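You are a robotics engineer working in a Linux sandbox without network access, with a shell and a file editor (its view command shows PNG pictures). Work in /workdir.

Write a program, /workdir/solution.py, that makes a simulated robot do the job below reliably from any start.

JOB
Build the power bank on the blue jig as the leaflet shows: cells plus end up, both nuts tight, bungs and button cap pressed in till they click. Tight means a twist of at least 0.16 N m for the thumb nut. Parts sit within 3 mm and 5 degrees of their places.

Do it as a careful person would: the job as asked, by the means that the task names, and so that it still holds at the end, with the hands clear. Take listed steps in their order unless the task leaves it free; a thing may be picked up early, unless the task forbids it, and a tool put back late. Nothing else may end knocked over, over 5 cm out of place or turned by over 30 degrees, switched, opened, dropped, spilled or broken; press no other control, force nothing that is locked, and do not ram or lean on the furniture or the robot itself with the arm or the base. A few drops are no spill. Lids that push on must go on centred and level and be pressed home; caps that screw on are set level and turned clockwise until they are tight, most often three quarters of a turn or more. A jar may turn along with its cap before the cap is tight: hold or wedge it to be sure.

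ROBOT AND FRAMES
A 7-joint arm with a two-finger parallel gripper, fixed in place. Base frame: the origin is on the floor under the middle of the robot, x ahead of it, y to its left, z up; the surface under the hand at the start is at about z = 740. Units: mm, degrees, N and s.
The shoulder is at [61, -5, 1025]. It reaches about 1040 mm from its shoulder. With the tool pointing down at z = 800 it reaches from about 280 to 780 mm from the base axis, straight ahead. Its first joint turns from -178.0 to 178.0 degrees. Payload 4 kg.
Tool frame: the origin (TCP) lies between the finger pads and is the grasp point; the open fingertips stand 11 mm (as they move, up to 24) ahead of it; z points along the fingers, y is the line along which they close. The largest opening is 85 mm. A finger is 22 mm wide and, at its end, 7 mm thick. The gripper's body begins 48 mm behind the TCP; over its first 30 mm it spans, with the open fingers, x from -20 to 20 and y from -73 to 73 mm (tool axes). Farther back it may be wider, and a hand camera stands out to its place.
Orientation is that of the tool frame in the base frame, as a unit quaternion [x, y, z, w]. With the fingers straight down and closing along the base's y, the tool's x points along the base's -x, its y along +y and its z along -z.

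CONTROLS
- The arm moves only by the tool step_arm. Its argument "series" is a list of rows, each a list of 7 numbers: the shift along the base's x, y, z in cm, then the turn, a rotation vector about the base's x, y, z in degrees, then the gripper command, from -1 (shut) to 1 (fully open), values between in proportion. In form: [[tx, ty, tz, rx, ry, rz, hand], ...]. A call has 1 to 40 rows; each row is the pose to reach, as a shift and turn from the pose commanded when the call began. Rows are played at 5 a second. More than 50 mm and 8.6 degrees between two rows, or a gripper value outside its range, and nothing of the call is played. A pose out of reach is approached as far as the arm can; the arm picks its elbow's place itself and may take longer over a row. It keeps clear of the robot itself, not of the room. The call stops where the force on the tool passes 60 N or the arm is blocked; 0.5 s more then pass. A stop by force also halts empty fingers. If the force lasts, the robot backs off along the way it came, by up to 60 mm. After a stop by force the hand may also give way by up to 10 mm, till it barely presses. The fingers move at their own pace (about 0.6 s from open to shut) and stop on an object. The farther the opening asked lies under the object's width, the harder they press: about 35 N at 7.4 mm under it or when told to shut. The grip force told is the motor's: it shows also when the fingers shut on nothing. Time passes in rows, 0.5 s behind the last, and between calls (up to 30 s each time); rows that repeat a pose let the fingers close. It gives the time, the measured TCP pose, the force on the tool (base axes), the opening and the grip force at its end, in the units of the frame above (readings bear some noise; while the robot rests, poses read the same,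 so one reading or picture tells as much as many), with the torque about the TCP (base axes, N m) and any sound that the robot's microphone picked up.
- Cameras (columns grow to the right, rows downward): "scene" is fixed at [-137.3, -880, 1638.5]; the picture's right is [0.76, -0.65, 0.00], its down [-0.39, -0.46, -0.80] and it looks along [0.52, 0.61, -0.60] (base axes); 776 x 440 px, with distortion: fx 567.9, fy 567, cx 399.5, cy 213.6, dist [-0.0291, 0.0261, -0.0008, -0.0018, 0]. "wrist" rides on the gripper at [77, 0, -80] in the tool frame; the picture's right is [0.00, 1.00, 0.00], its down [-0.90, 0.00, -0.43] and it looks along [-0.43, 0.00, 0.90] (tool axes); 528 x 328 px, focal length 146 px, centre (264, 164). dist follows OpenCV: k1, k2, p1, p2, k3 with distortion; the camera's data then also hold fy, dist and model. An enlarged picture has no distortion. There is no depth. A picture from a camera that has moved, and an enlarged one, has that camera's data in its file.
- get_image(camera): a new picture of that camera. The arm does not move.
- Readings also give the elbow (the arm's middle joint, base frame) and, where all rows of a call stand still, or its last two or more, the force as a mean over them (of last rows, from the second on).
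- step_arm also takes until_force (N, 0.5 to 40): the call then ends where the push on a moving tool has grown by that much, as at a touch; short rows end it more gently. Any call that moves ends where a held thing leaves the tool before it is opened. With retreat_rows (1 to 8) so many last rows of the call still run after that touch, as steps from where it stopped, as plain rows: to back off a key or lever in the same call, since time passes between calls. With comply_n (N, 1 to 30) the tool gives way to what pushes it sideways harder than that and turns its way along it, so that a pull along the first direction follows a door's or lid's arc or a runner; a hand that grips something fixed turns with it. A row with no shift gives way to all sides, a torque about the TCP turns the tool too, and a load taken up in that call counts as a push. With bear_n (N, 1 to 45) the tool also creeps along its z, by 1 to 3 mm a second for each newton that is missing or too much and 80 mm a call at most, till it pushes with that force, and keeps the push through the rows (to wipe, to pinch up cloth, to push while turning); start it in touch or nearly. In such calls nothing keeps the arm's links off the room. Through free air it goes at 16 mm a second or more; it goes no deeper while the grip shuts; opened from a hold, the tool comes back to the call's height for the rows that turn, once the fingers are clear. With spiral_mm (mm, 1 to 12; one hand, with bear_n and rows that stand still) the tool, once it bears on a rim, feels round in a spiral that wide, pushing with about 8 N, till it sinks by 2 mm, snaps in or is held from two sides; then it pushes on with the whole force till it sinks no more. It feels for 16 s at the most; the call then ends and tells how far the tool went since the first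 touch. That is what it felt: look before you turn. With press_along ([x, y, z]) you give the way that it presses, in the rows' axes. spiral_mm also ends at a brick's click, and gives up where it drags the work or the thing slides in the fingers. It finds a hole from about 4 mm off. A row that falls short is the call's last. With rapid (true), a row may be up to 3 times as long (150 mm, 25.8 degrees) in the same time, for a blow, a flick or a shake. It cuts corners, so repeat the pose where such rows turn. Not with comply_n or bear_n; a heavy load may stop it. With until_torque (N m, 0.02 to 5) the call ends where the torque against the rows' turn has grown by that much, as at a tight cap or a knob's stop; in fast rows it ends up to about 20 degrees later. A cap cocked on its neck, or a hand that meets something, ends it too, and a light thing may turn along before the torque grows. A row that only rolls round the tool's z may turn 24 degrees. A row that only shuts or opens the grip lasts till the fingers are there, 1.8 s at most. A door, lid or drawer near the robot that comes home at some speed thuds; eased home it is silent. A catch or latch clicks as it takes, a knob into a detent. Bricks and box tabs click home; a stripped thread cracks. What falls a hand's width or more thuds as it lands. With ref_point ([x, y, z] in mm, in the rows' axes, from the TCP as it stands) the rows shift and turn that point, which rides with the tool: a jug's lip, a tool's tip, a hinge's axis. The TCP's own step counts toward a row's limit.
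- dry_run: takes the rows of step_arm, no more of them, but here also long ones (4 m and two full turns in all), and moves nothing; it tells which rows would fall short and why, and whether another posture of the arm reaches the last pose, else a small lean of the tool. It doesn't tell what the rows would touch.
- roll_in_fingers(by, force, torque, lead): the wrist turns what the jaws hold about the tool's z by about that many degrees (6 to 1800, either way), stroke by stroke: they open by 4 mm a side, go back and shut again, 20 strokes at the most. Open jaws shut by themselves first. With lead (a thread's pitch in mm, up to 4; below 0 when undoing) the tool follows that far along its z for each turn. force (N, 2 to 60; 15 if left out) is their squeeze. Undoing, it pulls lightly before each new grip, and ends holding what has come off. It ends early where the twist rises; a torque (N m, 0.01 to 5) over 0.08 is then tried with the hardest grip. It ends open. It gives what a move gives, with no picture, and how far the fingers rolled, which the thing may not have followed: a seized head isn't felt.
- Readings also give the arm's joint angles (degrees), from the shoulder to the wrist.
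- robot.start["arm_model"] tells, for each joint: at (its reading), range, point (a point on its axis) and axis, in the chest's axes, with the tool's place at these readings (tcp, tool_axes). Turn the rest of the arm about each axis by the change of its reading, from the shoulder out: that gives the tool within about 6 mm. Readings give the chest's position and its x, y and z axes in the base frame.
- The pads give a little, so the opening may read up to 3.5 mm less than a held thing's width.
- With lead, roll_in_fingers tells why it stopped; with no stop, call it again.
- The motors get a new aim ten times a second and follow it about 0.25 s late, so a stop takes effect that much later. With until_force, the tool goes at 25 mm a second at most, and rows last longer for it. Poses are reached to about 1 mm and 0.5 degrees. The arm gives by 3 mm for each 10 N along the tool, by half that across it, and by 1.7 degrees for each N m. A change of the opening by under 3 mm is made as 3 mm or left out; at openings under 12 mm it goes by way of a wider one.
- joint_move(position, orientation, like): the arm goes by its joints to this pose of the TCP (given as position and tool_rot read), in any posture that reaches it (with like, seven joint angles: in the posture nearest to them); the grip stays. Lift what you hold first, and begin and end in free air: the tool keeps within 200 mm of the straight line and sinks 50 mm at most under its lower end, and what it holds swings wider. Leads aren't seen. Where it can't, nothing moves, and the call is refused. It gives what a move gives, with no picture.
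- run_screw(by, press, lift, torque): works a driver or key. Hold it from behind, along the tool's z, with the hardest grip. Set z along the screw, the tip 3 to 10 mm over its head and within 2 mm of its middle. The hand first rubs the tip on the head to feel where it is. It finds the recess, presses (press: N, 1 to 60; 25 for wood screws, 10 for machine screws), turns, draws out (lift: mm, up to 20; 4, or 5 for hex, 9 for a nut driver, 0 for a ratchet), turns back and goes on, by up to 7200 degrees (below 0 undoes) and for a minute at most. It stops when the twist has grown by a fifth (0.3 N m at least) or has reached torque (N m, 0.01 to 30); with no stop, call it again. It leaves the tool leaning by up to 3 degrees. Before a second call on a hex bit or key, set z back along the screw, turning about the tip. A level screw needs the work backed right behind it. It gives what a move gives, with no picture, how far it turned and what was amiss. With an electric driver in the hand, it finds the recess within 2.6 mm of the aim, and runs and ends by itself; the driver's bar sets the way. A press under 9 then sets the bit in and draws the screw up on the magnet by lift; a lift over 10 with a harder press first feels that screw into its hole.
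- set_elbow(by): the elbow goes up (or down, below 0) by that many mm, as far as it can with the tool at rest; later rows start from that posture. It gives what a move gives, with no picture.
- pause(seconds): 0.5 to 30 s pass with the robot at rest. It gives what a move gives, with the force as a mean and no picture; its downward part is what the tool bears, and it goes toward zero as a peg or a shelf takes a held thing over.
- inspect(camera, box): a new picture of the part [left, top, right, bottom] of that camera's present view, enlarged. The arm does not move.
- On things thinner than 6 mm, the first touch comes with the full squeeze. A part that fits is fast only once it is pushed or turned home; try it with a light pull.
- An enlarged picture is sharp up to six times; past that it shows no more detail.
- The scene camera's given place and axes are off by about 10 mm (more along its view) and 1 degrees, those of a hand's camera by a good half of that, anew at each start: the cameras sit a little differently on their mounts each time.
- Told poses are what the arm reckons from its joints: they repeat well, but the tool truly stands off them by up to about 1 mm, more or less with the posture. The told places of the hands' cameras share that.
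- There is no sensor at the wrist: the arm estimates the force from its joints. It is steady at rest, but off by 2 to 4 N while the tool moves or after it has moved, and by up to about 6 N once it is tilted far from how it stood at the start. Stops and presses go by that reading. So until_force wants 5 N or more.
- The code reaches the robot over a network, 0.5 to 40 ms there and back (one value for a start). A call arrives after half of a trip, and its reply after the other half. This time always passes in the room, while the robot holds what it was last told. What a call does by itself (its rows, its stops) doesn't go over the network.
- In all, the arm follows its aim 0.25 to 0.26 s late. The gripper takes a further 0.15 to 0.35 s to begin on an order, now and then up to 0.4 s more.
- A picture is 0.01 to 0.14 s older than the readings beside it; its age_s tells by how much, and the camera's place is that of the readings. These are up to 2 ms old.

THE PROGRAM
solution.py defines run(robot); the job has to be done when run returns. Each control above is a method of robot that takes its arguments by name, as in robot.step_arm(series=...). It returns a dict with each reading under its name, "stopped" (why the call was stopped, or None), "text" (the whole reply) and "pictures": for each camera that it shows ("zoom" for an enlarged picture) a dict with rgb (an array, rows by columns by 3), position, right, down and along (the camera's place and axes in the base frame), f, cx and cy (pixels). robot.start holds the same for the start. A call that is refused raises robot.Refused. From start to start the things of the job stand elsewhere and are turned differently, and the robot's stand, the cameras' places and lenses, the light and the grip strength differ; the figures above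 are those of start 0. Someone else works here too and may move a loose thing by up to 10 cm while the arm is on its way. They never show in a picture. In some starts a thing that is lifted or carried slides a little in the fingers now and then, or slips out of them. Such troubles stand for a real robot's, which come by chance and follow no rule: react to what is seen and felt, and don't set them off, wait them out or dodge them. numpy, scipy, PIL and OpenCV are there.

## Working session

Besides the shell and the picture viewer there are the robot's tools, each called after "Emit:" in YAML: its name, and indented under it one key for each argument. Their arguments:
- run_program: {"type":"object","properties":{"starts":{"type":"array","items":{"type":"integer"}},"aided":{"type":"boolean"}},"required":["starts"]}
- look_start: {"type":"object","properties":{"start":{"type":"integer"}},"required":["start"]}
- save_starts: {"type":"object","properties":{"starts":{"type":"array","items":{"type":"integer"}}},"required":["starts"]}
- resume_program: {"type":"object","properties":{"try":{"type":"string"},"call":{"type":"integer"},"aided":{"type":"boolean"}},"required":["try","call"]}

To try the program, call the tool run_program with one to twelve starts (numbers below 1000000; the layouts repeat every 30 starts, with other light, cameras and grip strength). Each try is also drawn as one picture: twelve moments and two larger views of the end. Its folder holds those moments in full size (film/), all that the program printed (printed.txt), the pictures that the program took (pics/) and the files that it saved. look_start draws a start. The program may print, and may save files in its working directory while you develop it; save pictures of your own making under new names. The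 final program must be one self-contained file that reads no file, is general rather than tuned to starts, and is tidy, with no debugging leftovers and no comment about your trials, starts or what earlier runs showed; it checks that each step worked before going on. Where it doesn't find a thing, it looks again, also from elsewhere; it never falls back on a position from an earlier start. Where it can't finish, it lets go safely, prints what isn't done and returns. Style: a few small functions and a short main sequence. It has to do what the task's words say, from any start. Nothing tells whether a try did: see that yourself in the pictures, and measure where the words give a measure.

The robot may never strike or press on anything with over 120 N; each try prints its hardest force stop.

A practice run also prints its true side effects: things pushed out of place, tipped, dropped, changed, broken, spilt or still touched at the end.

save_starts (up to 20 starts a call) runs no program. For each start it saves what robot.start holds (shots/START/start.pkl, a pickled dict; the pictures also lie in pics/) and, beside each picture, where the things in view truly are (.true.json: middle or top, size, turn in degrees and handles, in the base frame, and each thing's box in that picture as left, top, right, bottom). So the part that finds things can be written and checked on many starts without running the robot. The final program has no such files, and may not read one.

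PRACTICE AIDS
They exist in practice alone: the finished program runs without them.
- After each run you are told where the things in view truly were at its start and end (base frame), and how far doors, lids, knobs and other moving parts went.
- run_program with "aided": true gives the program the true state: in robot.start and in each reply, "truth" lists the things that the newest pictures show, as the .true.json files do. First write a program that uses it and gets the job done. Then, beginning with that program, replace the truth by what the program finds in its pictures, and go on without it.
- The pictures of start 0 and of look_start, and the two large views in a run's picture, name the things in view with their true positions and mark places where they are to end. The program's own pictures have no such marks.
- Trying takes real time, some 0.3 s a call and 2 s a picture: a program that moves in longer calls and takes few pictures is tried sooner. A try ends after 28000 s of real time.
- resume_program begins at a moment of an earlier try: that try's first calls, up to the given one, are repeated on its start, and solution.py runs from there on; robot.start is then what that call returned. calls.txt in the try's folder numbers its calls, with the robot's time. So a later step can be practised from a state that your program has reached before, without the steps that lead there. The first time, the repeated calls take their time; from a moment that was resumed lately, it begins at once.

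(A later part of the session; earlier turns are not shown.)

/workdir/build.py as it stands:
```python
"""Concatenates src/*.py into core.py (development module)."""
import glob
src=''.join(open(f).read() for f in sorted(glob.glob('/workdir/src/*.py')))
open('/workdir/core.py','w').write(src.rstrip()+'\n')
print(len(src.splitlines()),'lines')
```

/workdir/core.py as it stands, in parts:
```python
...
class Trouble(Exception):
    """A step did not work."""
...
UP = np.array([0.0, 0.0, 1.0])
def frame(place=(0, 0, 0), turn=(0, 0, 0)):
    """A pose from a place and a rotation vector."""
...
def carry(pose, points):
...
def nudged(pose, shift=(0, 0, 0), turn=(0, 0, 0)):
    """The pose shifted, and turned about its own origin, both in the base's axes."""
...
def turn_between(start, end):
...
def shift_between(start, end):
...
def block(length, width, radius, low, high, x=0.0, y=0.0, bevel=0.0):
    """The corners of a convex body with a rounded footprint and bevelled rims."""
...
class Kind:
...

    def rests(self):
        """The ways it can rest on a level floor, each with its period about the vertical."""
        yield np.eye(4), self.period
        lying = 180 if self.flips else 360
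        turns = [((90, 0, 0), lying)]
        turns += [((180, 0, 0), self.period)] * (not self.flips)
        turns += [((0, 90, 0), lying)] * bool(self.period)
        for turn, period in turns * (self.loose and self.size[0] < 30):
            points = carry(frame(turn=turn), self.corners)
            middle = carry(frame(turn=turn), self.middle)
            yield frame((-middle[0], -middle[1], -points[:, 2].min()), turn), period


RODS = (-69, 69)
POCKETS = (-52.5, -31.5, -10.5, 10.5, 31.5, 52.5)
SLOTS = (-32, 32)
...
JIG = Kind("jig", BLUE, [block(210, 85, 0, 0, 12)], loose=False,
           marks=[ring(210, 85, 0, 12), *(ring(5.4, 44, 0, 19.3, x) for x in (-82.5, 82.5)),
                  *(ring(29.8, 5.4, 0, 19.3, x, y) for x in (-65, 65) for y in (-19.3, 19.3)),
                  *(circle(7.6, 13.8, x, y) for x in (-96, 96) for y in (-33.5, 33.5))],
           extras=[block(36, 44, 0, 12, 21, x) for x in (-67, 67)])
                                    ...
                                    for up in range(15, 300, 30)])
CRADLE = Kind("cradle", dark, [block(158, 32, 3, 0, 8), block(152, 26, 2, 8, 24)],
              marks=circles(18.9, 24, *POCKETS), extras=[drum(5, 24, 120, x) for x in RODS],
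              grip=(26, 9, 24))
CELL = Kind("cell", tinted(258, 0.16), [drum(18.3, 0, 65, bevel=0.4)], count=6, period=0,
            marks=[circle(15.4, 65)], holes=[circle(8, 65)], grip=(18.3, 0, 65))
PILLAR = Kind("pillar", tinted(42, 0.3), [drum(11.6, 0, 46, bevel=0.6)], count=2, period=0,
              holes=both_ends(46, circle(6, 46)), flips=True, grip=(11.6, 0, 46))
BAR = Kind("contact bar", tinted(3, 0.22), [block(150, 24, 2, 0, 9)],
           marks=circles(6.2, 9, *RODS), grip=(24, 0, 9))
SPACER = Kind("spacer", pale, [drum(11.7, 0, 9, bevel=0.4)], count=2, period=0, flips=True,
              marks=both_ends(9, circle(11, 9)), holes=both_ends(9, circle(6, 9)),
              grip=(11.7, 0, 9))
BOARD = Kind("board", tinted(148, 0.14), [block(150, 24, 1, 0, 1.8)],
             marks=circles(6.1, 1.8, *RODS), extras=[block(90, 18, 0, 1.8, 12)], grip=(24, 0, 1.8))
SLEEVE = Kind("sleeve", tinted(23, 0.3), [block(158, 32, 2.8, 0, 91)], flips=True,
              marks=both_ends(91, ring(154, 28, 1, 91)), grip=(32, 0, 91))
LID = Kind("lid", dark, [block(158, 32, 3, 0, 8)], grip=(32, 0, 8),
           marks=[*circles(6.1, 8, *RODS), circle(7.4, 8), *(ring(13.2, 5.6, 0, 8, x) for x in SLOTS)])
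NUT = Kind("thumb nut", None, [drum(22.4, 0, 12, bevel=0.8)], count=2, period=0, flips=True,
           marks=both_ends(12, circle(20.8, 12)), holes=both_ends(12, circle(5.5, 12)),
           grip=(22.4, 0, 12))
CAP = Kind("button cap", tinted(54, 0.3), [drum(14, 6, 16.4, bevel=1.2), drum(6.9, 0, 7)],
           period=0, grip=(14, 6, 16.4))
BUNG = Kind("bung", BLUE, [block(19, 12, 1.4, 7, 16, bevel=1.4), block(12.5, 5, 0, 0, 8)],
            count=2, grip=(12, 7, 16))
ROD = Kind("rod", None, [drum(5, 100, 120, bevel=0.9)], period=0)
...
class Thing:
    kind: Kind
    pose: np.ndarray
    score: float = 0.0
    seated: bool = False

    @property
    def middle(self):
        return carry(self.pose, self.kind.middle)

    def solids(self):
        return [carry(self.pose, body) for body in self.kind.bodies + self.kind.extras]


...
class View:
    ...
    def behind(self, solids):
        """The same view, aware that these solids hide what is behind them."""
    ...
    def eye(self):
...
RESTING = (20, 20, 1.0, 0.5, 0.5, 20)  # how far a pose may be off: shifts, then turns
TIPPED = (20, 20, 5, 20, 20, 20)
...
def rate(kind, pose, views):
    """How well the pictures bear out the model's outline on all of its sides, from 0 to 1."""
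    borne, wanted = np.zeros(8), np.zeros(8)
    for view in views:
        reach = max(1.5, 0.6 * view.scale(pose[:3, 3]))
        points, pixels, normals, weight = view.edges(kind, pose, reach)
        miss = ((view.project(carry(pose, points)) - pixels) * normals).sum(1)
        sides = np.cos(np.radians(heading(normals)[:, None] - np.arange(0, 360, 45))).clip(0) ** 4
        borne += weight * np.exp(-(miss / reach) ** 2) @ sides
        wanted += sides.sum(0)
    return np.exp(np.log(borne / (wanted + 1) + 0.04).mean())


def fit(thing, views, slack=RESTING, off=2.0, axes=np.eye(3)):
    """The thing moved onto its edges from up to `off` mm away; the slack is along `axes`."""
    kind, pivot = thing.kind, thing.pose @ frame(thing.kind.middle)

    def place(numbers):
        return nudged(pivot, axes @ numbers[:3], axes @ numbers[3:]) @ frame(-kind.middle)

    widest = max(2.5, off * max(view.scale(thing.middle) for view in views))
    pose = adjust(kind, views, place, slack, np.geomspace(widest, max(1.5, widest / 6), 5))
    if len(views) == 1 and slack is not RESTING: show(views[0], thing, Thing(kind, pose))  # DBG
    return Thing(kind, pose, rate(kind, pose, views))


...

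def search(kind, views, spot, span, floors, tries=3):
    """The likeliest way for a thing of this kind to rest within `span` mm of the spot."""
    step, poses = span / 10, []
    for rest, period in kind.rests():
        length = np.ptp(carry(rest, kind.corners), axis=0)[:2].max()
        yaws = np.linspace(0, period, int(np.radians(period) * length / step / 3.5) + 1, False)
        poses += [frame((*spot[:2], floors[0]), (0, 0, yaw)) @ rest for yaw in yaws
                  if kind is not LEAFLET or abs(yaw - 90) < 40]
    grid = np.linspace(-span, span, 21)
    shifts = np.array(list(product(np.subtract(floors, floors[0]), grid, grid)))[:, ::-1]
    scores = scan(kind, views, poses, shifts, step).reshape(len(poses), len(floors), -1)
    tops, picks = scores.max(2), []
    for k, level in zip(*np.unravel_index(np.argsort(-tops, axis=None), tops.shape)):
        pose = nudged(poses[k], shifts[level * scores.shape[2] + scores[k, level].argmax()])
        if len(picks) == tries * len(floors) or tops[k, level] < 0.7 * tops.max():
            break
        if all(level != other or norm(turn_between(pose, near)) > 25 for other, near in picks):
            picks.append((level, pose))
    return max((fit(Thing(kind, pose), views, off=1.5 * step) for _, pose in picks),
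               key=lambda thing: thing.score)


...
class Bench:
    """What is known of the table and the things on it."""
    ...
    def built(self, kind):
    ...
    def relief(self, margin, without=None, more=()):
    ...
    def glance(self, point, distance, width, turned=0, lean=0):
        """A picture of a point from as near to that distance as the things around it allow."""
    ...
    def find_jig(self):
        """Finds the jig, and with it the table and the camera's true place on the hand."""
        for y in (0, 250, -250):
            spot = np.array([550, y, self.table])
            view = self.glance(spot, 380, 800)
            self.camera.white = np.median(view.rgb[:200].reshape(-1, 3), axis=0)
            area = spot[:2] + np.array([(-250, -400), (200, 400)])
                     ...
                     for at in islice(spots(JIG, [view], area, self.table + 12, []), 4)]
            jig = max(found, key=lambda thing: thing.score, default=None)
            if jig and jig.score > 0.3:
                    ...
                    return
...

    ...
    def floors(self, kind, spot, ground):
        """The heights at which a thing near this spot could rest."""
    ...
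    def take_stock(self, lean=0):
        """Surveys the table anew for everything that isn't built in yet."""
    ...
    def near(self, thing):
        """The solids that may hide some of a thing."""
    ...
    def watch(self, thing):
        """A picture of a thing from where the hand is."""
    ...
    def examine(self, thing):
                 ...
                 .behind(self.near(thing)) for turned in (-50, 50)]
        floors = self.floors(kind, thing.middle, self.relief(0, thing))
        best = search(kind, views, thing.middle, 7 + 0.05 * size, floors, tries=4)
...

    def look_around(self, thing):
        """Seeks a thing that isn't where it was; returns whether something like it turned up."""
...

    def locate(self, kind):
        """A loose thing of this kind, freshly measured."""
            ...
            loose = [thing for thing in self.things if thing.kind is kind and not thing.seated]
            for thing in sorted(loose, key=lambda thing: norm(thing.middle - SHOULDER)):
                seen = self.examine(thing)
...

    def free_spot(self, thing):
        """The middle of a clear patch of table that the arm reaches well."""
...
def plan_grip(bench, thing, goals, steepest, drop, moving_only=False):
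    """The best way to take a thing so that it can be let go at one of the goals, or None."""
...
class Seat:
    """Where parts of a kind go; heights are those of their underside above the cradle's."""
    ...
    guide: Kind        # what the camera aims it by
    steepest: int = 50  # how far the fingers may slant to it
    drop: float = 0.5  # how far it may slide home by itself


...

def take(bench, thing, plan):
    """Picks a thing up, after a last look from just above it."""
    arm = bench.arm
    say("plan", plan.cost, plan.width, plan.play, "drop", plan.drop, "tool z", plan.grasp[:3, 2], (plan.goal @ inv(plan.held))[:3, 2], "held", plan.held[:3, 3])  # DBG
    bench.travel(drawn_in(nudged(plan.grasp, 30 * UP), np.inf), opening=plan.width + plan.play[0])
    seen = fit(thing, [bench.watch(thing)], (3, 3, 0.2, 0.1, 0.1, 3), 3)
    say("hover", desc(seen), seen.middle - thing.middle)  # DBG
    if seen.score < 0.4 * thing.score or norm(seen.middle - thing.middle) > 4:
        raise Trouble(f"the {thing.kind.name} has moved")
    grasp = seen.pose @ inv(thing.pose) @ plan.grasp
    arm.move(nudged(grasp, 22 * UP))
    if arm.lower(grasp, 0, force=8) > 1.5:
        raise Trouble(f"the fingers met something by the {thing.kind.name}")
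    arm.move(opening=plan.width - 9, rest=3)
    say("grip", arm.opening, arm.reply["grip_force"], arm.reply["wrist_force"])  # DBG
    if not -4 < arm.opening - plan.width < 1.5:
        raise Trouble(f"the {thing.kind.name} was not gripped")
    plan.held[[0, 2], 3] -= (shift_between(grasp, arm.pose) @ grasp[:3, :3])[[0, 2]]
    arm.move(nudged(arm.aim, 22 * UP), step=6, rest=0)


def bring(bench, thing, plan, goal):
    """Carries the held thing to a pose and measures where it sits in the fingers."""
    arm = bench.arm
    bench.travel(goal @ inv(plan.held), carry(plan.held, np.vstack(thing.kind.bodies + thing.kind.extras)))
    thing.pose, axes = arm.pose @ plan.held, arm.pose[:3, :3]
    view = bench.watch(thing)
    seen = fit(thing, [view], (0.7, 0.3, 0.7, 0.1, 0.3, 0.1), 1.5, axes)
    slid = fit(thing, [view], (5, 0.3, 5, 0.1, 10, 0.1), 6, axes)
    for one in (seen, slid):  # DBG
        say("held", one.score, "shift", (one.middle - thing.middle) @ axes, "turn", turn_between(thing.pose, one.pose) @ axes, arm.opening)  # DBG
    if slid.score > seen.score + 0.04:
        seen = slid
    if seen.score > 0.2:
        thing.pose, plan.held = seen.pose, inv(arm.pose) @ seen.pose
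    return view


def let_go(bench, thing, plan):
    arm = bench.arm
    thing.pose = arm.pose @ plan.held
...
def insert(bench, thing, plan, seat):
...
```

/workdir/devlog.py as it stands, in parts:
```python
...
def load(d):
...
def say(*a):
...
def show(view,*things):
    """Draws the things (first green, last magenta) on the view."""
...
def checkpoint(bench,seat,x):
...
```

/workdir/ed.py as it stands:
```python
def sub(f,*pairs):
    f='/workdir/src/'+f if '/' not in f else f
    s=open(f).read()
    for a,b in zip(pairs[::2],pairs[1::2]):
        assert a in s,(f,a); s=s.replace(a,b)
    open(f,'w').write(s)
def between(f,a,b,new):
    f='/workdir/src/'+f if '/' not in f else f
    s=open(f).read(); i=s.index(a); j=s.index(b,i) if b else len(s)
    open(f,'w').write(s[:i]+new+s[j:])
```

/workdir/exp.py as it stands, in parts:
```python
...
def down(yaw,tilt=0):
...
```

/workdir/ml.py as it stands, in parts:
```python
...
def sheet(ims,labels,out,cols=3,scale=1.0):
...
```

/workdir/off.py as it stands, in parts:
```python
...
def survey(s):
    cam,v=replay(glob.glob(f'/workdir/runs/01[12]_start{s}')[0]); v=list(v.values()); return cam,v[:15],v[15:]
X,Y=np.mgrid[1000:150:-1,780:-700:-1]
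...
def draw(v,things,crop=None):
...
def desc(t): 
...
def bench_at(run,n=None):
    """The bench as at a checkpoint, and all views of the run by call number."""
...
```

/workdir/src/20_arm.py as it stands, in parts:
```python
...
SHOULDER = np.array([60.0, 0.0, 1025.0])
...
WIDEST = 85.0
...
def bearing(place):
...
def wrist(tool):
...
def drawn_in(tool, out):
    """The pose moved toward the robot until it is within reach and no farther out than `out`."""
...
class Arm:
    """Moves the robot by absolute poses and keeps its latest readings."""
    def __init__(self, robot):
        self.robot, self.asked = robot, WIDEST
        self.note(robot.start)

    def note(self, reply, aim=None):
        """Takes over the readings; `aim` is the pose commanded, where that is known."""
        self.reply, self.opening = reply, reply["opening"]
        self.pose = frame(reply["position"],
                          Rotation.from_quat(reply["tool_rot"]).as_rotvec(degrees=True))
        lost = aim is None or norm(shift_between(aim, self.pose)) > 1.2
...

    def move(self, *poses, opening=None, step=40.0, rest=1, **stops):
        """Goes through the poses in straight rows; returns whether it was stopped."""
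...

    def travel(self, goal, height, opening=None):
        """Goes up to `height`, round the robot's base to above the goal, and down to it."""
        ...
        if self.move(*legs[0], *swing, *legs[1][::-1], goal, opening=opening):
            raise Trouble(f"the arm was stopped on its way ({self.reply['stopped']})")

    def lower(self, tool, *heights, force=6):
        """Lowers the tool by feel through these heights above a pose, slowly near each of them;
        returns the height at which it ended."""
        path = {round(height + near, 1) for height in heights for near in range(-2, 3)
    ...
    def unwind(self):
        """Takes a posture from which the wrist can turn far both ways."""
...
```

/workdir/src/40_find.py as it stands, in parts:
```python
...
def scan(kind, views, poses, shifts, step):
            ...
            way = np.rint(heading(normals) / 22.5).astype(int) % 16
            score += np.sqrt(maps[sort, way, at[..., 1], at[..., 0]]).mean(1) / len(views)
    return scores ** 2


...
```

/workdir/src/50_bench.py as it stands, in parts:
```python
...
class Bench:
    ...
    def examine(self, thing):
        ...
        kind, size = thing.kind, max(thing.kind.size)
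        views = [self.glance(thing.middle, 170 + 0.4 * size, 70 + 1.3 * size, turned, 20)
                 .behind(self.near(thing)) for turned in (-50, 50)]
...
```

View /tmp/m.png

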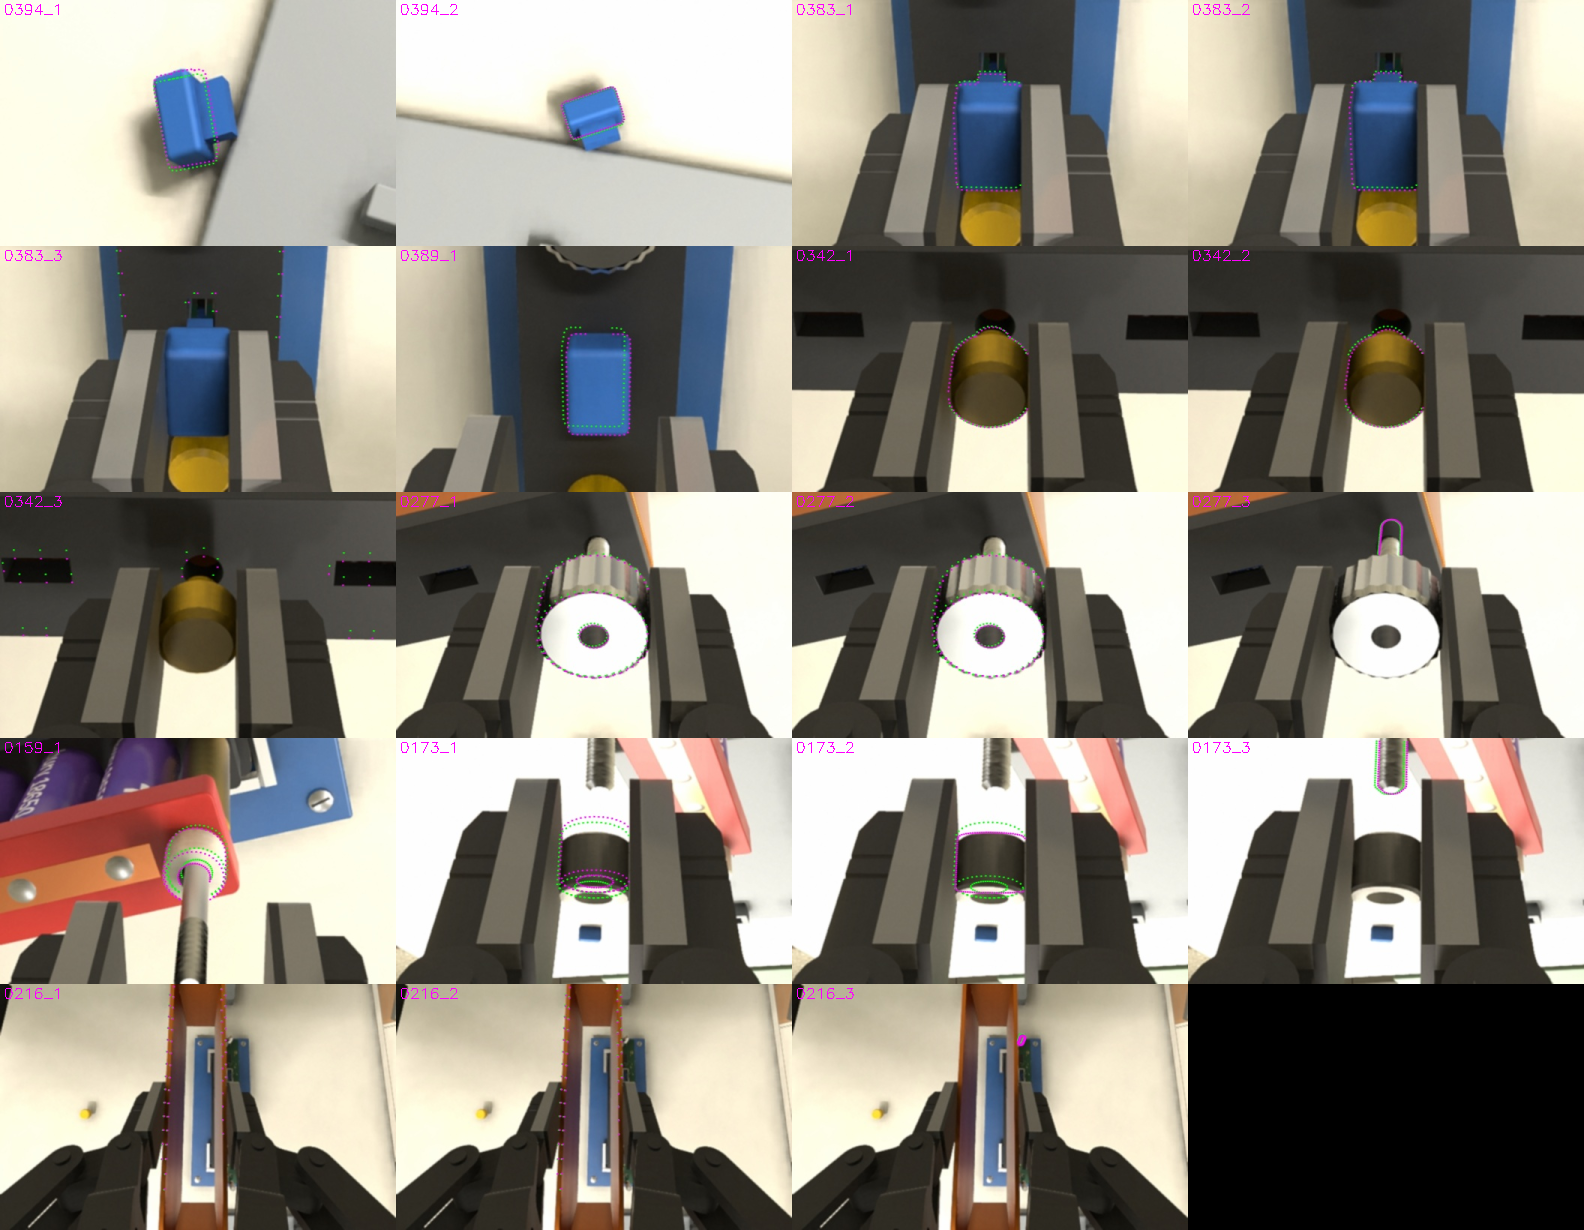

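```bash
cd /workdir && head -3 runs/018_start0/calls.txt; grep -n "roll" runs/018_start0/calls.txt; python - <<'EOF'
import pickle
L=pickle.load(open('/workdir/runs/018_start0/log.pkl','rb'))
for i in (282,345,385): print({k:v for k,v in L[i][2].items() if k not in ('text','pictures','chest position','chest axes','joint angles','elbow')})
print([(i,r.get('heard')) for i,(n,k,r) in enumerate(L) if 'heard' in r['text']])
EOF
cat > /tmp/e.py <<'EOF'
from ed import *
sub('25_kinds.py','block(158, 32, 3, 0, 8), block(152, 26, 2, 8, 24)','block(158, 32, 3, 0, 10), block(152, 26, 2, 10, 24)','grip=(26, 9, 24)','grip=(26, 11, 24)',
'''    seated: bool = False
''','''    seated: bool = False
    held: np.ndarray = None  # its pose in the tool frame while it is in the hand
    failures: int = 0
''','''    def solids(self):''','''    def levelled(self):
        """The thing turned about its middle onto the side that is nearest to facing down."""
        up = self.pose[2, :3]
        sides = np.vstack([np.eye(3), [up * (1, 1, 0) / (norm(up[:2]) + 1e-9) * (not self.kind.period)]])
        side = max([*sides, *-sides], key=lambda side: side @ up)
        turn = Rotation.align_vectors([UP], [self.pose[:3, :3] @ side])[0].as_rotvec(degrees=True)
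        return Thing(self.kind, nudged(self.pose @ frame(self.kind.middle), turn=turn) @ frame(-self.kind.middle))

    def solids(self):''')
between('25_kinds.py','    def rests(self):','RODS =','''    def rests(self, leaning=False):
        """The ways it can rest or lean on a level floor, each with its period about the vertical."""
        lying = 180 if self.flips else 360
        turns = [((0, 0, 0), self.period), ((90, 0, 0), lying)]
        turns += [((0, 90, 0), lying)] * bool(self.period)
        turns += [((180, 0, 0), self.period)] * (not self.flips)
        if leaning:
            turns = [(carry(frame(turn=UP * way), (tilt, 0, 0)), 360) for tilt in range(
                20, 90 if self.flips else 170, 25) for way in range(0, self.period or 1, 45)]
        for turn, period in turns if self.loose and self.size[0] < 30 else turns[:1]:
            points = carry(frame(turn=turn), self.corners)
            middle = carry(frame(turn=turn), self.middle)
            yield frame((-middle[0], -middle[1], -points[:, 2].min()), turn), period


''')
sub('40_find.py','def search(kind, views, spot, span, floors, tries=3):','def search(kind, views, spot, span, floors, tries=3, leaning=False):',
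'in kind.rests():','in kind.rests(leaning):',
'''    return max((fit(Thing(kind, pose), views, off=1.5 * step) for _, pose in picks),
               key=lambda thing: thing.score)''','''    return best_of(fit(Thing(kind, pose), views, TIPPED if leaning else RESTING, 1.5 * step + leaning)
                   for _, pose in picks)


def best_of(things):
    return max(things, key=lambda thing: thing.score, default=None)


def measure(kind, views, spot, floors):
    """How a thing near the spot rests, whether flat on a floor or leaning on something."""
    span = 7 + 0.05 * max(kind.size)
    flat = search(kind, views, spot, span, floors, 4)
    tipped = fit(flat, views, TIPPED, 3)
    if kind.size[0] < 30 and flat.score < 0.65:
        tipped = best_of([tipped, search(kind, views, spot, span, floors[:1], 8, leaning=True)])
    tipped = fit(tipped, views, TIPPED, 2)
    flat = best_of([flat, fit(tipped.levelled(), views)])
    say("measure", desc(flat), desc(tipped))  # DBG
    [show(view, flat, tipped) for view in views]  # DBG
    return tipped if tipped.score > flat.score + 0.05 else flat''',
'np.log(borne / (wanted + 1) + 0.04)','np.log((borne + 0.25) / (wanted + 1) + 0.04)',
'''    if len(views) == 1 and slack is not RESTING:''','''    if len(views) == 1 and slack not in (RESTING, TIPPED):''')
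between('50_bench.py','''        floors = self.floors(kind, thing.middle, self.relief(0, thing))''','    def look_around','''        return measure(kind, views, thing.middle, self.floors(kind, thing.middle, self.relief(0, thing)))

''')
sub('50_bench.py','jig = max(found, key=lambda thing: thing.score, default=None)','jig = best_of(found)',
 'key=lambda thing: norm(thing.middle - SHOULDER))','key=lambda thing: norm(thing.middle - SHOULDER) + 1000 * thing.failures)')
sub('20_arm.py','''            raise Trouble(f"the arm was stopped on its way ({self.reply['stopped']})")
''','''            raise Trouble(f"the arm was stopped on its way ({self.reply['stopped']})")
        aside = np.cross(UP, wrist(self.pose))
        if abs((self.reply["elbow"] - SHOULDER) @ aside) > 140 * norm(aside):
            self.note(self.robot.set_elbow(by=300), self.aim)
''','''    def move(self''','''    @property
    def gripping(self):
        return self.opening > self.asked + 3

    def move(self''')
between('70_work.py','SEATS = ',None,'''def take(bench, thing, plan):
    """Picks a thing up, after a last look from just above it."""
    arm = bench.arm
    say("plan", plan.cost, plan.width, plan.play, "drop", plan.drop, "tool z", plan.grasp[:3, 2], (plan.goal @ inv(plan.held))[:3, 2], "held", plan.held[:3, 3])  # DBG
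    bench.travel(drawn_in(nudged(plan.grasp, 30 * UP), np.inf), opening=plan.width + plan.play[0])
    seen = fit(thing, [bench.watch(thing)], (3, 3, 0.2, 0.1, 0.1, 3), 3)
    say("hover", desc(seen), seen.middle - thing.middle)  # DBG
    if seen.score < 0.5 * thing.score or norm(seen.middle - thing.middle) > 4:
        raise Trouble(f"the {thing.kind.name} has moved")
    grasp = seen.pose @ inv(thing.pose) @ plan.grasp
    arm.move(nudged(grasp, 22 * UP))
    if arm.lower(grasp, 0, force=8) > 1.5:
        raise Trouble(f"the fingers met something by the {thing.kind.name}")
    arm.move(opening=plan.width - 9, rest=3)
    say("grip", arm.opening, arm.reply["grip_force"], arm.reply["wrist_force"])  # DBG
    if not -4 < arm.opening - plan.width < 1.5:
        arm.move(opening=plan.width + plan.play[0], rest=3)
        raise Trouble(f"the {thing.kind.name} was not gripped")
    thing.held = nudged(plan.held, shift_between(arm.pose, grasp) @ grasp[:3, :3] * (1, 0, 1))
    if arm.move(nudged(arm.aim, 22 * UP), step=6, rest=0):
        raise Trouble(f"the {thing.kind.name} did not come up")


def bring(bench, thing, goal):
    """Carries the held thing to a pose and measures where it sits in the fingers."""
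    arm = bench.arm
    bench.travel(goal @ inv(thing.held), np.vstack(Thing(thing.kind, thing.held).solids()))
    thing.pose, axes = arm.pose @ thing.held, arm.pose[:3, :3]
    view = bench.watch(thing)
    seen = fit(thing, [view], (0.7, 0.3, 0.7, 0.1, 0.3, 0.1), 1.5, axes)
    slid = fit(thing, [view], (3, 0.3, 3, 0.1, 8, 0.1), 6, axes)
    for one in (seen, slid):  # DBG
        say("held", one.score, "shift", (one.middle - thing.middle) @ axes, "turn", turn_between(thing.pose, one.pose) @ axes, arm.opening)  # DBG
    if slid.score > seen.score + 0.08:
        seen = slid
    if not arm.gripping:
        raise Trouble(f"the {thing.kind.name} has left the fingers")
    if seen.score > 0.2:
        thing.pose, thing.held = seen.pose, inv(arm.pose) @ seen.pose
    return view


def let_go(arm, thing, plan):
    thing.pose, thing.held = arm.pose @ thing.held, None
    arm.move(opening=plan.width + plan.play[1], rest=3)
    arm.move(nudged(arm.aim, 30 * UP), step=8)


def set_down(bench, thing, plan):
    """Puts the held thing down on the table."""
    arm = bench.arm
    bring(bench, thing, nudged(plan.goal, 12 * UP))
    tool = plan.goal @ inv(thing.held)
    arm.move(nudged(tool, 6 * UP))
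    arm.move(nudged(tool, UP * (arm.lower(tool, 1, -3) + 0.3)))
    let_go(arm, thing, plan)


def turn_over(bench, thing):
    """A plan to move a thing to a clear spot: upright if that can be done, else as it can."""
    spot = bench.free_spot(thing)
    for rest, _ in thing.kind.rests():
        goals = [frame(spot, (0, 0, yaw)) @ rest for yaw in range(0, 360, 30)]
        plan = plan_grip(bench, thing, goals, 180, 0.5, moving_only=True)
        if plan:
            return plan
    raise Trouble(f"there is no way to grip the {thing.kind.name}")


def recover(bench, thing, plan):
    """Frees the hand after a failed step; what it still holds is put down on the table."""
    arm = bench.arm
    thing.failures += 1
    if thing.held is not None and arm.gripping:
        spot, tool = bench.free_spot(thing), plan.goal @ inv(thing.held)
        plan.goal = nudged(plan.goal, spot - plan.goal[:3, 3], UP * (bearing(spot) - bearing(tool[:3, 3])))
        plan.goal[2, 3] += bench.table - carry(plan.goal, thing.kind.corners)[:, 2].min()
        try:
            return set_down(bench, thing, plan)
        except Trouble:
            if arm.gripping:
                raise
    if thing.held is not None:
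        thing.pose, thing.held = frame((*(arm.pose @ thing.held)[:2, 3], bench.table)), None
    arm.move(drawn_in(nudged(arm.aim, 30 * UP), np.inf), step=8)


# ---------------------------------------------------------------- building

def aim(bench, thing, plan, seat):
    """Brings the part over its seat; returns the tool's pose with the part home."""
    over, long = UP * (seat.mouth - seat.level + 8), seat.guide is ROD and thing.kind.size[0] > 100
    view = bring(bench, thing, nudged(plan.goal, over + 30 * long * plan.goal[:3, 1]))
    if seat.guide is ROD:
        along = bench.built(CRADLE)[0].pose[:3, 0]
        places = [plan.goal[:3, 3] - UP * seat.level + x * long * along for x in RODS]
        guide = Thing(ROD, frame(min(places, key=lambda place: norm(place - view.eye[:3, 3]))))
    else:
        guide = next(other for other in bench.things if other.kind is seat.guide)
    hiders = thing.solids() + [solid for other in bench.built(LID) + bench.built(SLEEVE) for solid in other.solids()]
    view = view.behind(hiders if seat.guide is ROD else bench.near(guide))
    seen = fit(guide, [view], (0.7, 0.7, 0.1, 0.01, 0.01, 0.01), 2)
    say("guide", desc(seen), seen.middle - guide.middle)  # DBG
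    tool = nudged(plan.goal, (seen.middle - guide.middle) * (seen.score > 0.3)) @ inv(thing.held)
    bench.arm.move(nudged(tool, over - 3 * UP), step=10, rest=2)
    return tool


def feel_in(arm, tool, mouth, end, enough):
    """Lowers a part through the mouth of its seat toward `end`, and tries again round about
    while it is held up higher than `enough`."""
    height = arm.lower(tool, mouth, end)
    for k in range(1, 31):
        if not arm.gripping:
            break
        if height < enough:
            return
        beside = nudged(tool, carry(frame(turn=UP * 137.5 * k), (0.42 * np.sqrt(k), 0, 0)))
        arm.move(nudged(arm.aim, 2 * UP), nudged(beside, UP * (height + 2)), rest=0)
        height = arm.lower(beside, height, end)
    raise Trouble("the part did not go in")


def slide_in(arm, tool, depth, drop):
    feel_in(arm, tool, depth, drop if drop > 0.5 else -3, drop + 3)


def screw_on(arm, tool, depth, _):
    """Slips a nut over the rod's tip and turns it until it is down and tight."""
    feel_in(arm, tool, depth, 0, depth - 3.5)
    for _ in range(8):
        reply = arm.note(arm.robot.roll_in_fingers(by=1800, force=15, torque=0.25, lead=0.8))
        say("roll", shift_between(tool, arm.pose), reply["text"].split("elbow")[-1].replace("\\n", " | "))  # DBG
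        if "torque asked" in (reply["stopped"] or "") and shift_between(tool, arm.pose)[2] < 3:
            return
    raise Trouble("the nut did not get tight")


def press_in(arm, tool, depth, _):
    """Sets a stem into its hole and presses until it clicks."""
    arm.sounds.clear()
    for _ in range(3):
        feel_in(arm, tool, depth, -3, depth - 2.5)
        arm.move(rest=10, bear_n=35, spiral_mm=1, press_along=[0, 0, -1])
        say("press", shift_between(tool, arm.pose), arm.reply["text"].split("z of:")[-1].replace("\\n", " | "))  # DBG
        if "snap" in str(arm.sounds):
            return
        arm.move(nudged(tool, UP * (depth + 4)), step=3)
    raise Trouble("the part did not click")


SEATS = (Seat(CRADLE, (0,), 0, 9, JIG, slide_in),
         Seat(CELL, POCKETS, 5, 24, CRADLE, slide_in, drop=8),
         Seat(PILLAR, RODS, 24, 120, ROD, slide_in, drop=25),
         Seat(BAR, (0,), 70, 120, ROD, slide_in),
         Seat(SPACER, RODS, 79, 120, ROD, slide_in, drop=25),
         Seat(BOARD, (0,), 88, 120, ROD, slide_in),
         Seat(SLEEVE, (0,), 10, 120, ROD, slide_in),
         Seat(LID, (0,), 101, 120, ROD, slide_in),
         Seat(NUT, RODS, 109, 120, ROD, screw_on, steepest=0),
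         Seat(CAP, (0,), 102.5, 109, LID, press_in, steepest=0),
         Seat(BUNG, SLOTS, 102, 109, LID, press_in, steepest=0))


def install(bench, seat, goal):
    """Fetches a part and builds it in at the goal."""
    for _ in range(10):
        thing, plan = bench.locate(seat.kind), None
        try:
            plan = plan_grip(bench, thing, [goal], seat.steepest, seat.drop)
            if plan:
                take(bench, thing, plan)
                seat.fasten(bench.arm, aim(bench, thing, plan, seat), seat.mouth - seat.level, plan.drop)
                let_go(bench.arm, thing, plan)
                thing.pose, thing.seated = goal, True
                return thing
            plan = turn_over(bench, thing)
            take(bench, thing, plan)
            set_down(bench, thing, plan)
        except Trouble as trouble:
            print(f"{seat.kind.name}: {trouble}; trying again")
            say("TROUBLE", trouble)  # DBG
            recover(bench, thing, plan)
    raise Trouble(f"a {seat.kind.name} could not be built in")


def build(bench):
    for seat in SEATS:
        for x in seat.places[len(bench.built(seat.kind)):]:
            say("=====", seat.kind.name, x)  # DBG
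            base = bench.built(CRADLE)[0].pose if bench.built(CRADLE) else bench.jig.pose @ frame((0, 0, 12))
            thing = install(bench, seat, base @ frame((x, 0, seat.level)))
            if seat.kind is CRADLE:
                views = [bench.glance(thing.middle, 220, 260, turned, 25) for turned in (-60, 0, 60)]
                thing.pose = fit(thing, views, (2, 2, 0.1, 0.01, 0.01, 1)).pose
                say("cradle", desc(thing), inv(bench.jig.pose) @ thing.pose[:, 3])  # DBG
            checkpoint(bench, seat, x)  # DBG


def run(robot):
    arm = Arm(robot)
    bench = Bench(arm)
    try:
        arm.unwind()
        bench.find_jig()
        bench.take_stock()
        checkpoint(bench, None, 0)  # DBG
        build(bench)
        print("Done.")
    except (Trouble, robot.Refused) as trouble:
        print("Not done:", trouble)
    arm.move(drawn_in(nudged(arm.aim, 100 * UP), np.inf))
''')
sub('70_work.py','''    steepest: int = 50''','''    fasten: object     # how it is put in
    steepest: int = 50''')
sub('20_arm.py','self.robot, self.asked = robot, WIDEST','self.robot, self.asked, self.sounds = robot, WIDEST, []',
'''        self.reply, self.opening = reply, reply["opening"]
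''','''        self.reply, self.opening = reply, reply["opening"]
        self.sounds += [line for line in reply["text"].splitlines() if line.startswith("heard")]
''')
EOF
python /tmp/e.py; python build.py; cat > /tmp/t.py <<'EOF'
import sys; sys.path.insert(0,'/workdir')
from off import *
from core import *
import time
b,V=bench_at('018_start0',389); K=sorted(V); ims=[]
for n,kind,spot in ((394,BUNG,(704.4,-275.6,747)),(164,SPACER,(472.3,-243.5,745.6)),(125,BAR,(522.6,-220.4,760.4)),(184,BOARD,(587.8,-220.3,756.6))):
    vs=[V[K[K.index(n)-1]],V[n]]; t0=time.time()
    t=measure(kind,vs,np.array(spot),b.floors(kind,np.array(spot),b.relief(0))); print(desc(t),time.time()-t0); ims+=[draw(v,[t]) for v in vs]
sheet(ims,range(9),'/tmp/m.png',4,.75)
EOF
rm -f /tmp/m.png; python /tmp/t.py
```

```text
1 7.9 s joint_move
2 8.8 s step_arm
3 8.9 s inspect
400:400 849.9 s roll_in_fingers
401:401 921.1 s roll_in_fingers
402:402 960.9 s roll_in_fingers
443:443 1099.1 s roll_in_fingers
444:444 1170.3 s roll_in_fingers
445:445 1209.4 s roll_in_fingers
{'stopped': 'the twist at the wrist rose to the torque asked for', 'time_s': 960.9, 'position': [545.4, -64.7, 888.9], 'tool_rot': [0.058, 0.998, -0.002, 0.007], 'wrist_force': [-1.4, 0.6, 0.4], 'mean force': [-1.38, 0.56, 0.36], 'wrist_torque': [-0.11, -0.02, 0.08], 'opening': 34.4, 'grip_force': 0.1, 'fingers rolled': 331.0, 'strokes': 4}
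{'stopped': 'stopped in row 10: it sank and bears again, or is held from two sides; the commanded pose is now the measured one', 'time_s': 1245.6, 'position': [545.3, 4.5, 885.3], 'tool_rot': [1.0, 0.001, 0.01, 0.001], 'wrist_force': [-2.0, 1.0, 0.7], 'mean force': [-3.42, -0.9, 9.65], 'wrist_torque': [-0.15, -0.01, 0.0], 'opening': 13.6, 'grip_force': 27.5, "joints allow a turn about the tool's z of": [230.0, -230.0], 'the tool went since the first touch': [-0.2, -0.1, -0.8], 'heard': 'snap', 'stopped in row 10': 'it sank and bears again, or is held from two sides; the commanded pose is now the measured one'}
{'stopped': "stopped in row 5: the force on the tool changed by as much as was asked; the commanded pose now lies on the row's line, as far along as the tool got", 'time_s': 1321.3, 'position': [546.5, -26.7, 893.2], 'tool_rot': [0.709, -0.705, 0.011, 0.014], 'wrist_force': [-1.7, -0.6, 2.7], 'wrist_torque': [0.04, -0.05, 0.13], 'opening': 12.0, 'grip_force': 30.9, "joints allow a turn about the tool's z of": [260.0, -140.0], 'stopped in row 5': "the force on the tool changed by as much as was asked; the commanded pose now lies on the row's line, as far along as the tool got"}
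[(345, 'snap'), (386, 'snap')]
1253 lines
[0] measure bung(704.8,-276.6,747.8 y123.8 t90.1 s0.45) bung(704.6,-276.5,748.5 y117.5 t109.9 s0.73)
bung(704.6,-276.5,748.5 y117.5 t109.9 s0.73) 1.8297600746154785
[0] measure spacer(472.9,-242.6,746.3 y96.6 t89.8 s0.41) spacer(474.0,-242.5,746.3 y87.6 t76.6 s0.36)
spacer(472.9,-242.6,746.3 y96.6 t89.8 s0.41) 0.5417842864990234
[0] measure bar(523.1,-220.3,760.3 y90.0 t0.2 s0.79) bar(523.1,-220.3,760.3 y90.0 t1.2 s0.79)
bar(523.1,-220.3,760.3 y90.0 t0.2 s0.79) 0.3723435401916504
[0] measure board(588.0,-217.0,756.5 y90.0 t0.2 s0.61) board(587.9,-217.3,757.2 y90.0 t3.8 s0.63)
board(588.0,-217.0,756.5 y90.0 t0.2 s0.61) 0.3852534294128418
```

View /tmp/m.png

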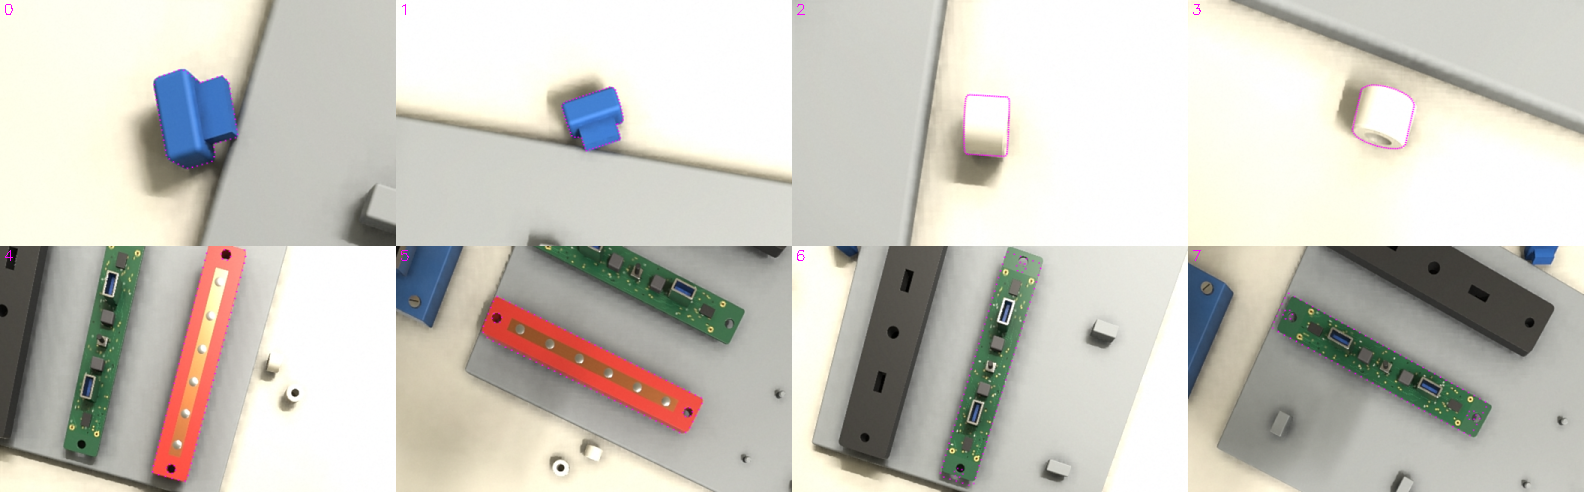

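```bash
cd /workdir && cat > /tmp/e.py <<'EOF'
from ed import *
sub('40_find.py','''            score += np.sqrt(maps[sort, way, at[..., 1], at[..., 0]]).mean(1) / len(views)''',
'''            say_so = 1 / np.sqrt(((normals @ normals.T) ** 4).sum(1))
            score += np.sqrt(maps[sort, way, at[..., 1], at[..., 0]]) @ say_so / say_so.sum() / len(views)''','say_so','share',
'1.5 * step + leaning','2 * step + leaning')
sub('50_bench.py','70 + 1.3 * size','60 + 1.7 * size')
sub('20_arm.py','''[line for line in reply["text"].splitlines() if line.startswith("heard")]''','''[reply.get("heard")]''')
EOF
python /tmp/e.py; python build.py; python /tmp/t.py; python t_disc.py 0 2 3 7 4 5
```

```text
1254 lines
[0] measure bung(704.8,-276.6,747.9 y123.8 t90.1 s0.45) bung(704.6,-276.5,748.5 y117.5 t109.9 s0.73)
bung(704.6,-276.5,748.5 y117.5 t109.9 s0.73) 1.927027702331543
[0] measure spacer(472.9,-242.6,746.4 y96.5 t89.8 s0.41) spacer(473.0,-242.6,746.4 y96.4 t87.0 s0.42)
spacer(472.9,-242.6,746.4 y96.5 t89.8 s0.41) 0.5910718441009521
[0] measure bar(523.1,-220.3,760.3 y90.0 t0.2 s0.79) bar(523.1,-220.3,760.3 y90.0 t1.2 s0.80)
bar(523.1,-220.3,760.3 y90.0 t0.2 s0.79) 0.41870975494384766
[0] measure board(588.0,-220.5,756.7 y90.0 t0.2 s0.75) board(588.0,-220.5,756.8 y90.0 t2.9 s0.76)
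board(588.0,-220.5,756.7 y90.0 t0.2 s0.75) 0.4267861843109131
0: leaf 22/20 tray 50/15 rack 66/17 slee 65/24 bar 77/26 boar 72/23 crad 75/32 lid 49/14 cell 55/0 pill 67/21 bung 52/0 cap 43/0 nut 63/36 spac 40/27[ERR3] 31s
2: leaf 29/16 tray 47/17 rack 55/11 slee 53/27 bar 68/25 boar 59/25 crad 59/22 lid 57/23 cell 54/0 pill 45/21 bung 61/0 cap 53/0 nut 39/34 spac 36/26 33s
3: leaf 31/19 tray 51/17 rack 50/18 slee 56/29 bar 73/25 boar 60/26 crad 70/30 lid 59/27 cell 58/0MISSING[ERR125] pill 70/22 bung 60/0 cap 52/0 nut 60/52 spac 58/42 35s
7: leaf 29/16 tray 59/16 rack 60/19 slee 61/26 bar 68/17 boar 61/26 crad 78/34 lid 58/22 cell 61/0 pill 62/23 bung 60/0 cap 34/0 nut 63/37 spac 43/41 32s
4: leaf 35/20 tray 50/22 rack 53/20 slee 68/21 bar 75/19 boar 62/27 crad 77/38 lid 58/20 cell 57/16 pill 60/22 bung 35/0 cap 60/0 nut 63/39 spac 62/25 33s
5: leaf 37/20 tray 50/12 rack 39/14 slee 62/24 bar 73/24 boar 68/22 crad 70/28 lid 48/20 cell 45/0 pill 57/14 bung 69/0 cap 54/0 nut 63/37 spac 61/24 32s
```

```bash
cd /workdir; ls; wc -l src/*.py; cat build.py; cat dev_solution.py; cat resume.py
```

```text
__pycache__
build.py
core.py
dev_solution.py
devlog.py
ed.py
exp.py
fixck.py
meas.py
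ml.py
mont.py
off.py
old
pics
resume.py
resume.txt
runs
shots
solution.py
src
start0
t_cal.py
t_disc.py
t_elbow.py
t_plan.py
tr.py
vs.py
   23 src/00_head.py
    1 src/05_dbg.py
   77 src/10_geom.py
  161 src/20_arm.py
  146 src/25_kinds.py
  172 src/30_view.py
  163 src/40_find.py
  190 src/50_bench.py
   94 src/60_plan.py
  227 src/70_work.py
 1254 total
"""Concatenates src/*.py into core.py (development module)."""
import glob
src=''.join(open(f).read() for f in sorted(glob.glob('/workdir/src/*.py')))
open('/workdir/core.py','w').write(src.rstrip()+'\n')
print(len(src.splitlines()),'lines')
import sys,os,time,pickle,traceback
sys.path.insert(0,'/workdir')
import devlog, core, cv2
cv2.setNumThreads(1)
def run(robot):
    r=devlog.Logged(robot)
    try:
        if robot.start['time_s']<1: core.run(r)
        else:
            import resume; resume.run(r)
    except Exception: traceback.print_exc(file=sys.stdout)
    finally: r.save()
"""Continues from a checkpoint named in /workdir/resume.txt: '<run dir> <call>'."""
import pickle, core as C, devlog
KINDS={k.name:k for k in vars(C).values() if isinstance(k,C.Kind)}
def restore(robot):
    d,n=open('/workdir/resume.txt').read().split()[:2]
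    S=pickle.load(open(f'/workdir/runs/{d}/checkpoints.pkl','rb'))[int(n)]
    arm=C.Arm(robot); b=C.Bench(arm); arm.asked=S['asked']
    b.things=[C.Thing(KINDS[k],p,s,z) for k,p,s,z in S['things']]; b.jig=b.things[0]
    b.table,b.area,b.camera.mount,b.camera.white=S['table'],S['area'],S['mount'],S['white']
    return b
def run(robot):
    b=restore(robot)
    try: C.build(b)
    except (C.Trouble,robot.Refused) as t: print('Not done:',t)
    b.arm.move(C.drawn_in(C.nudged(b.arm.aim,100*C.UP),1e9))
```

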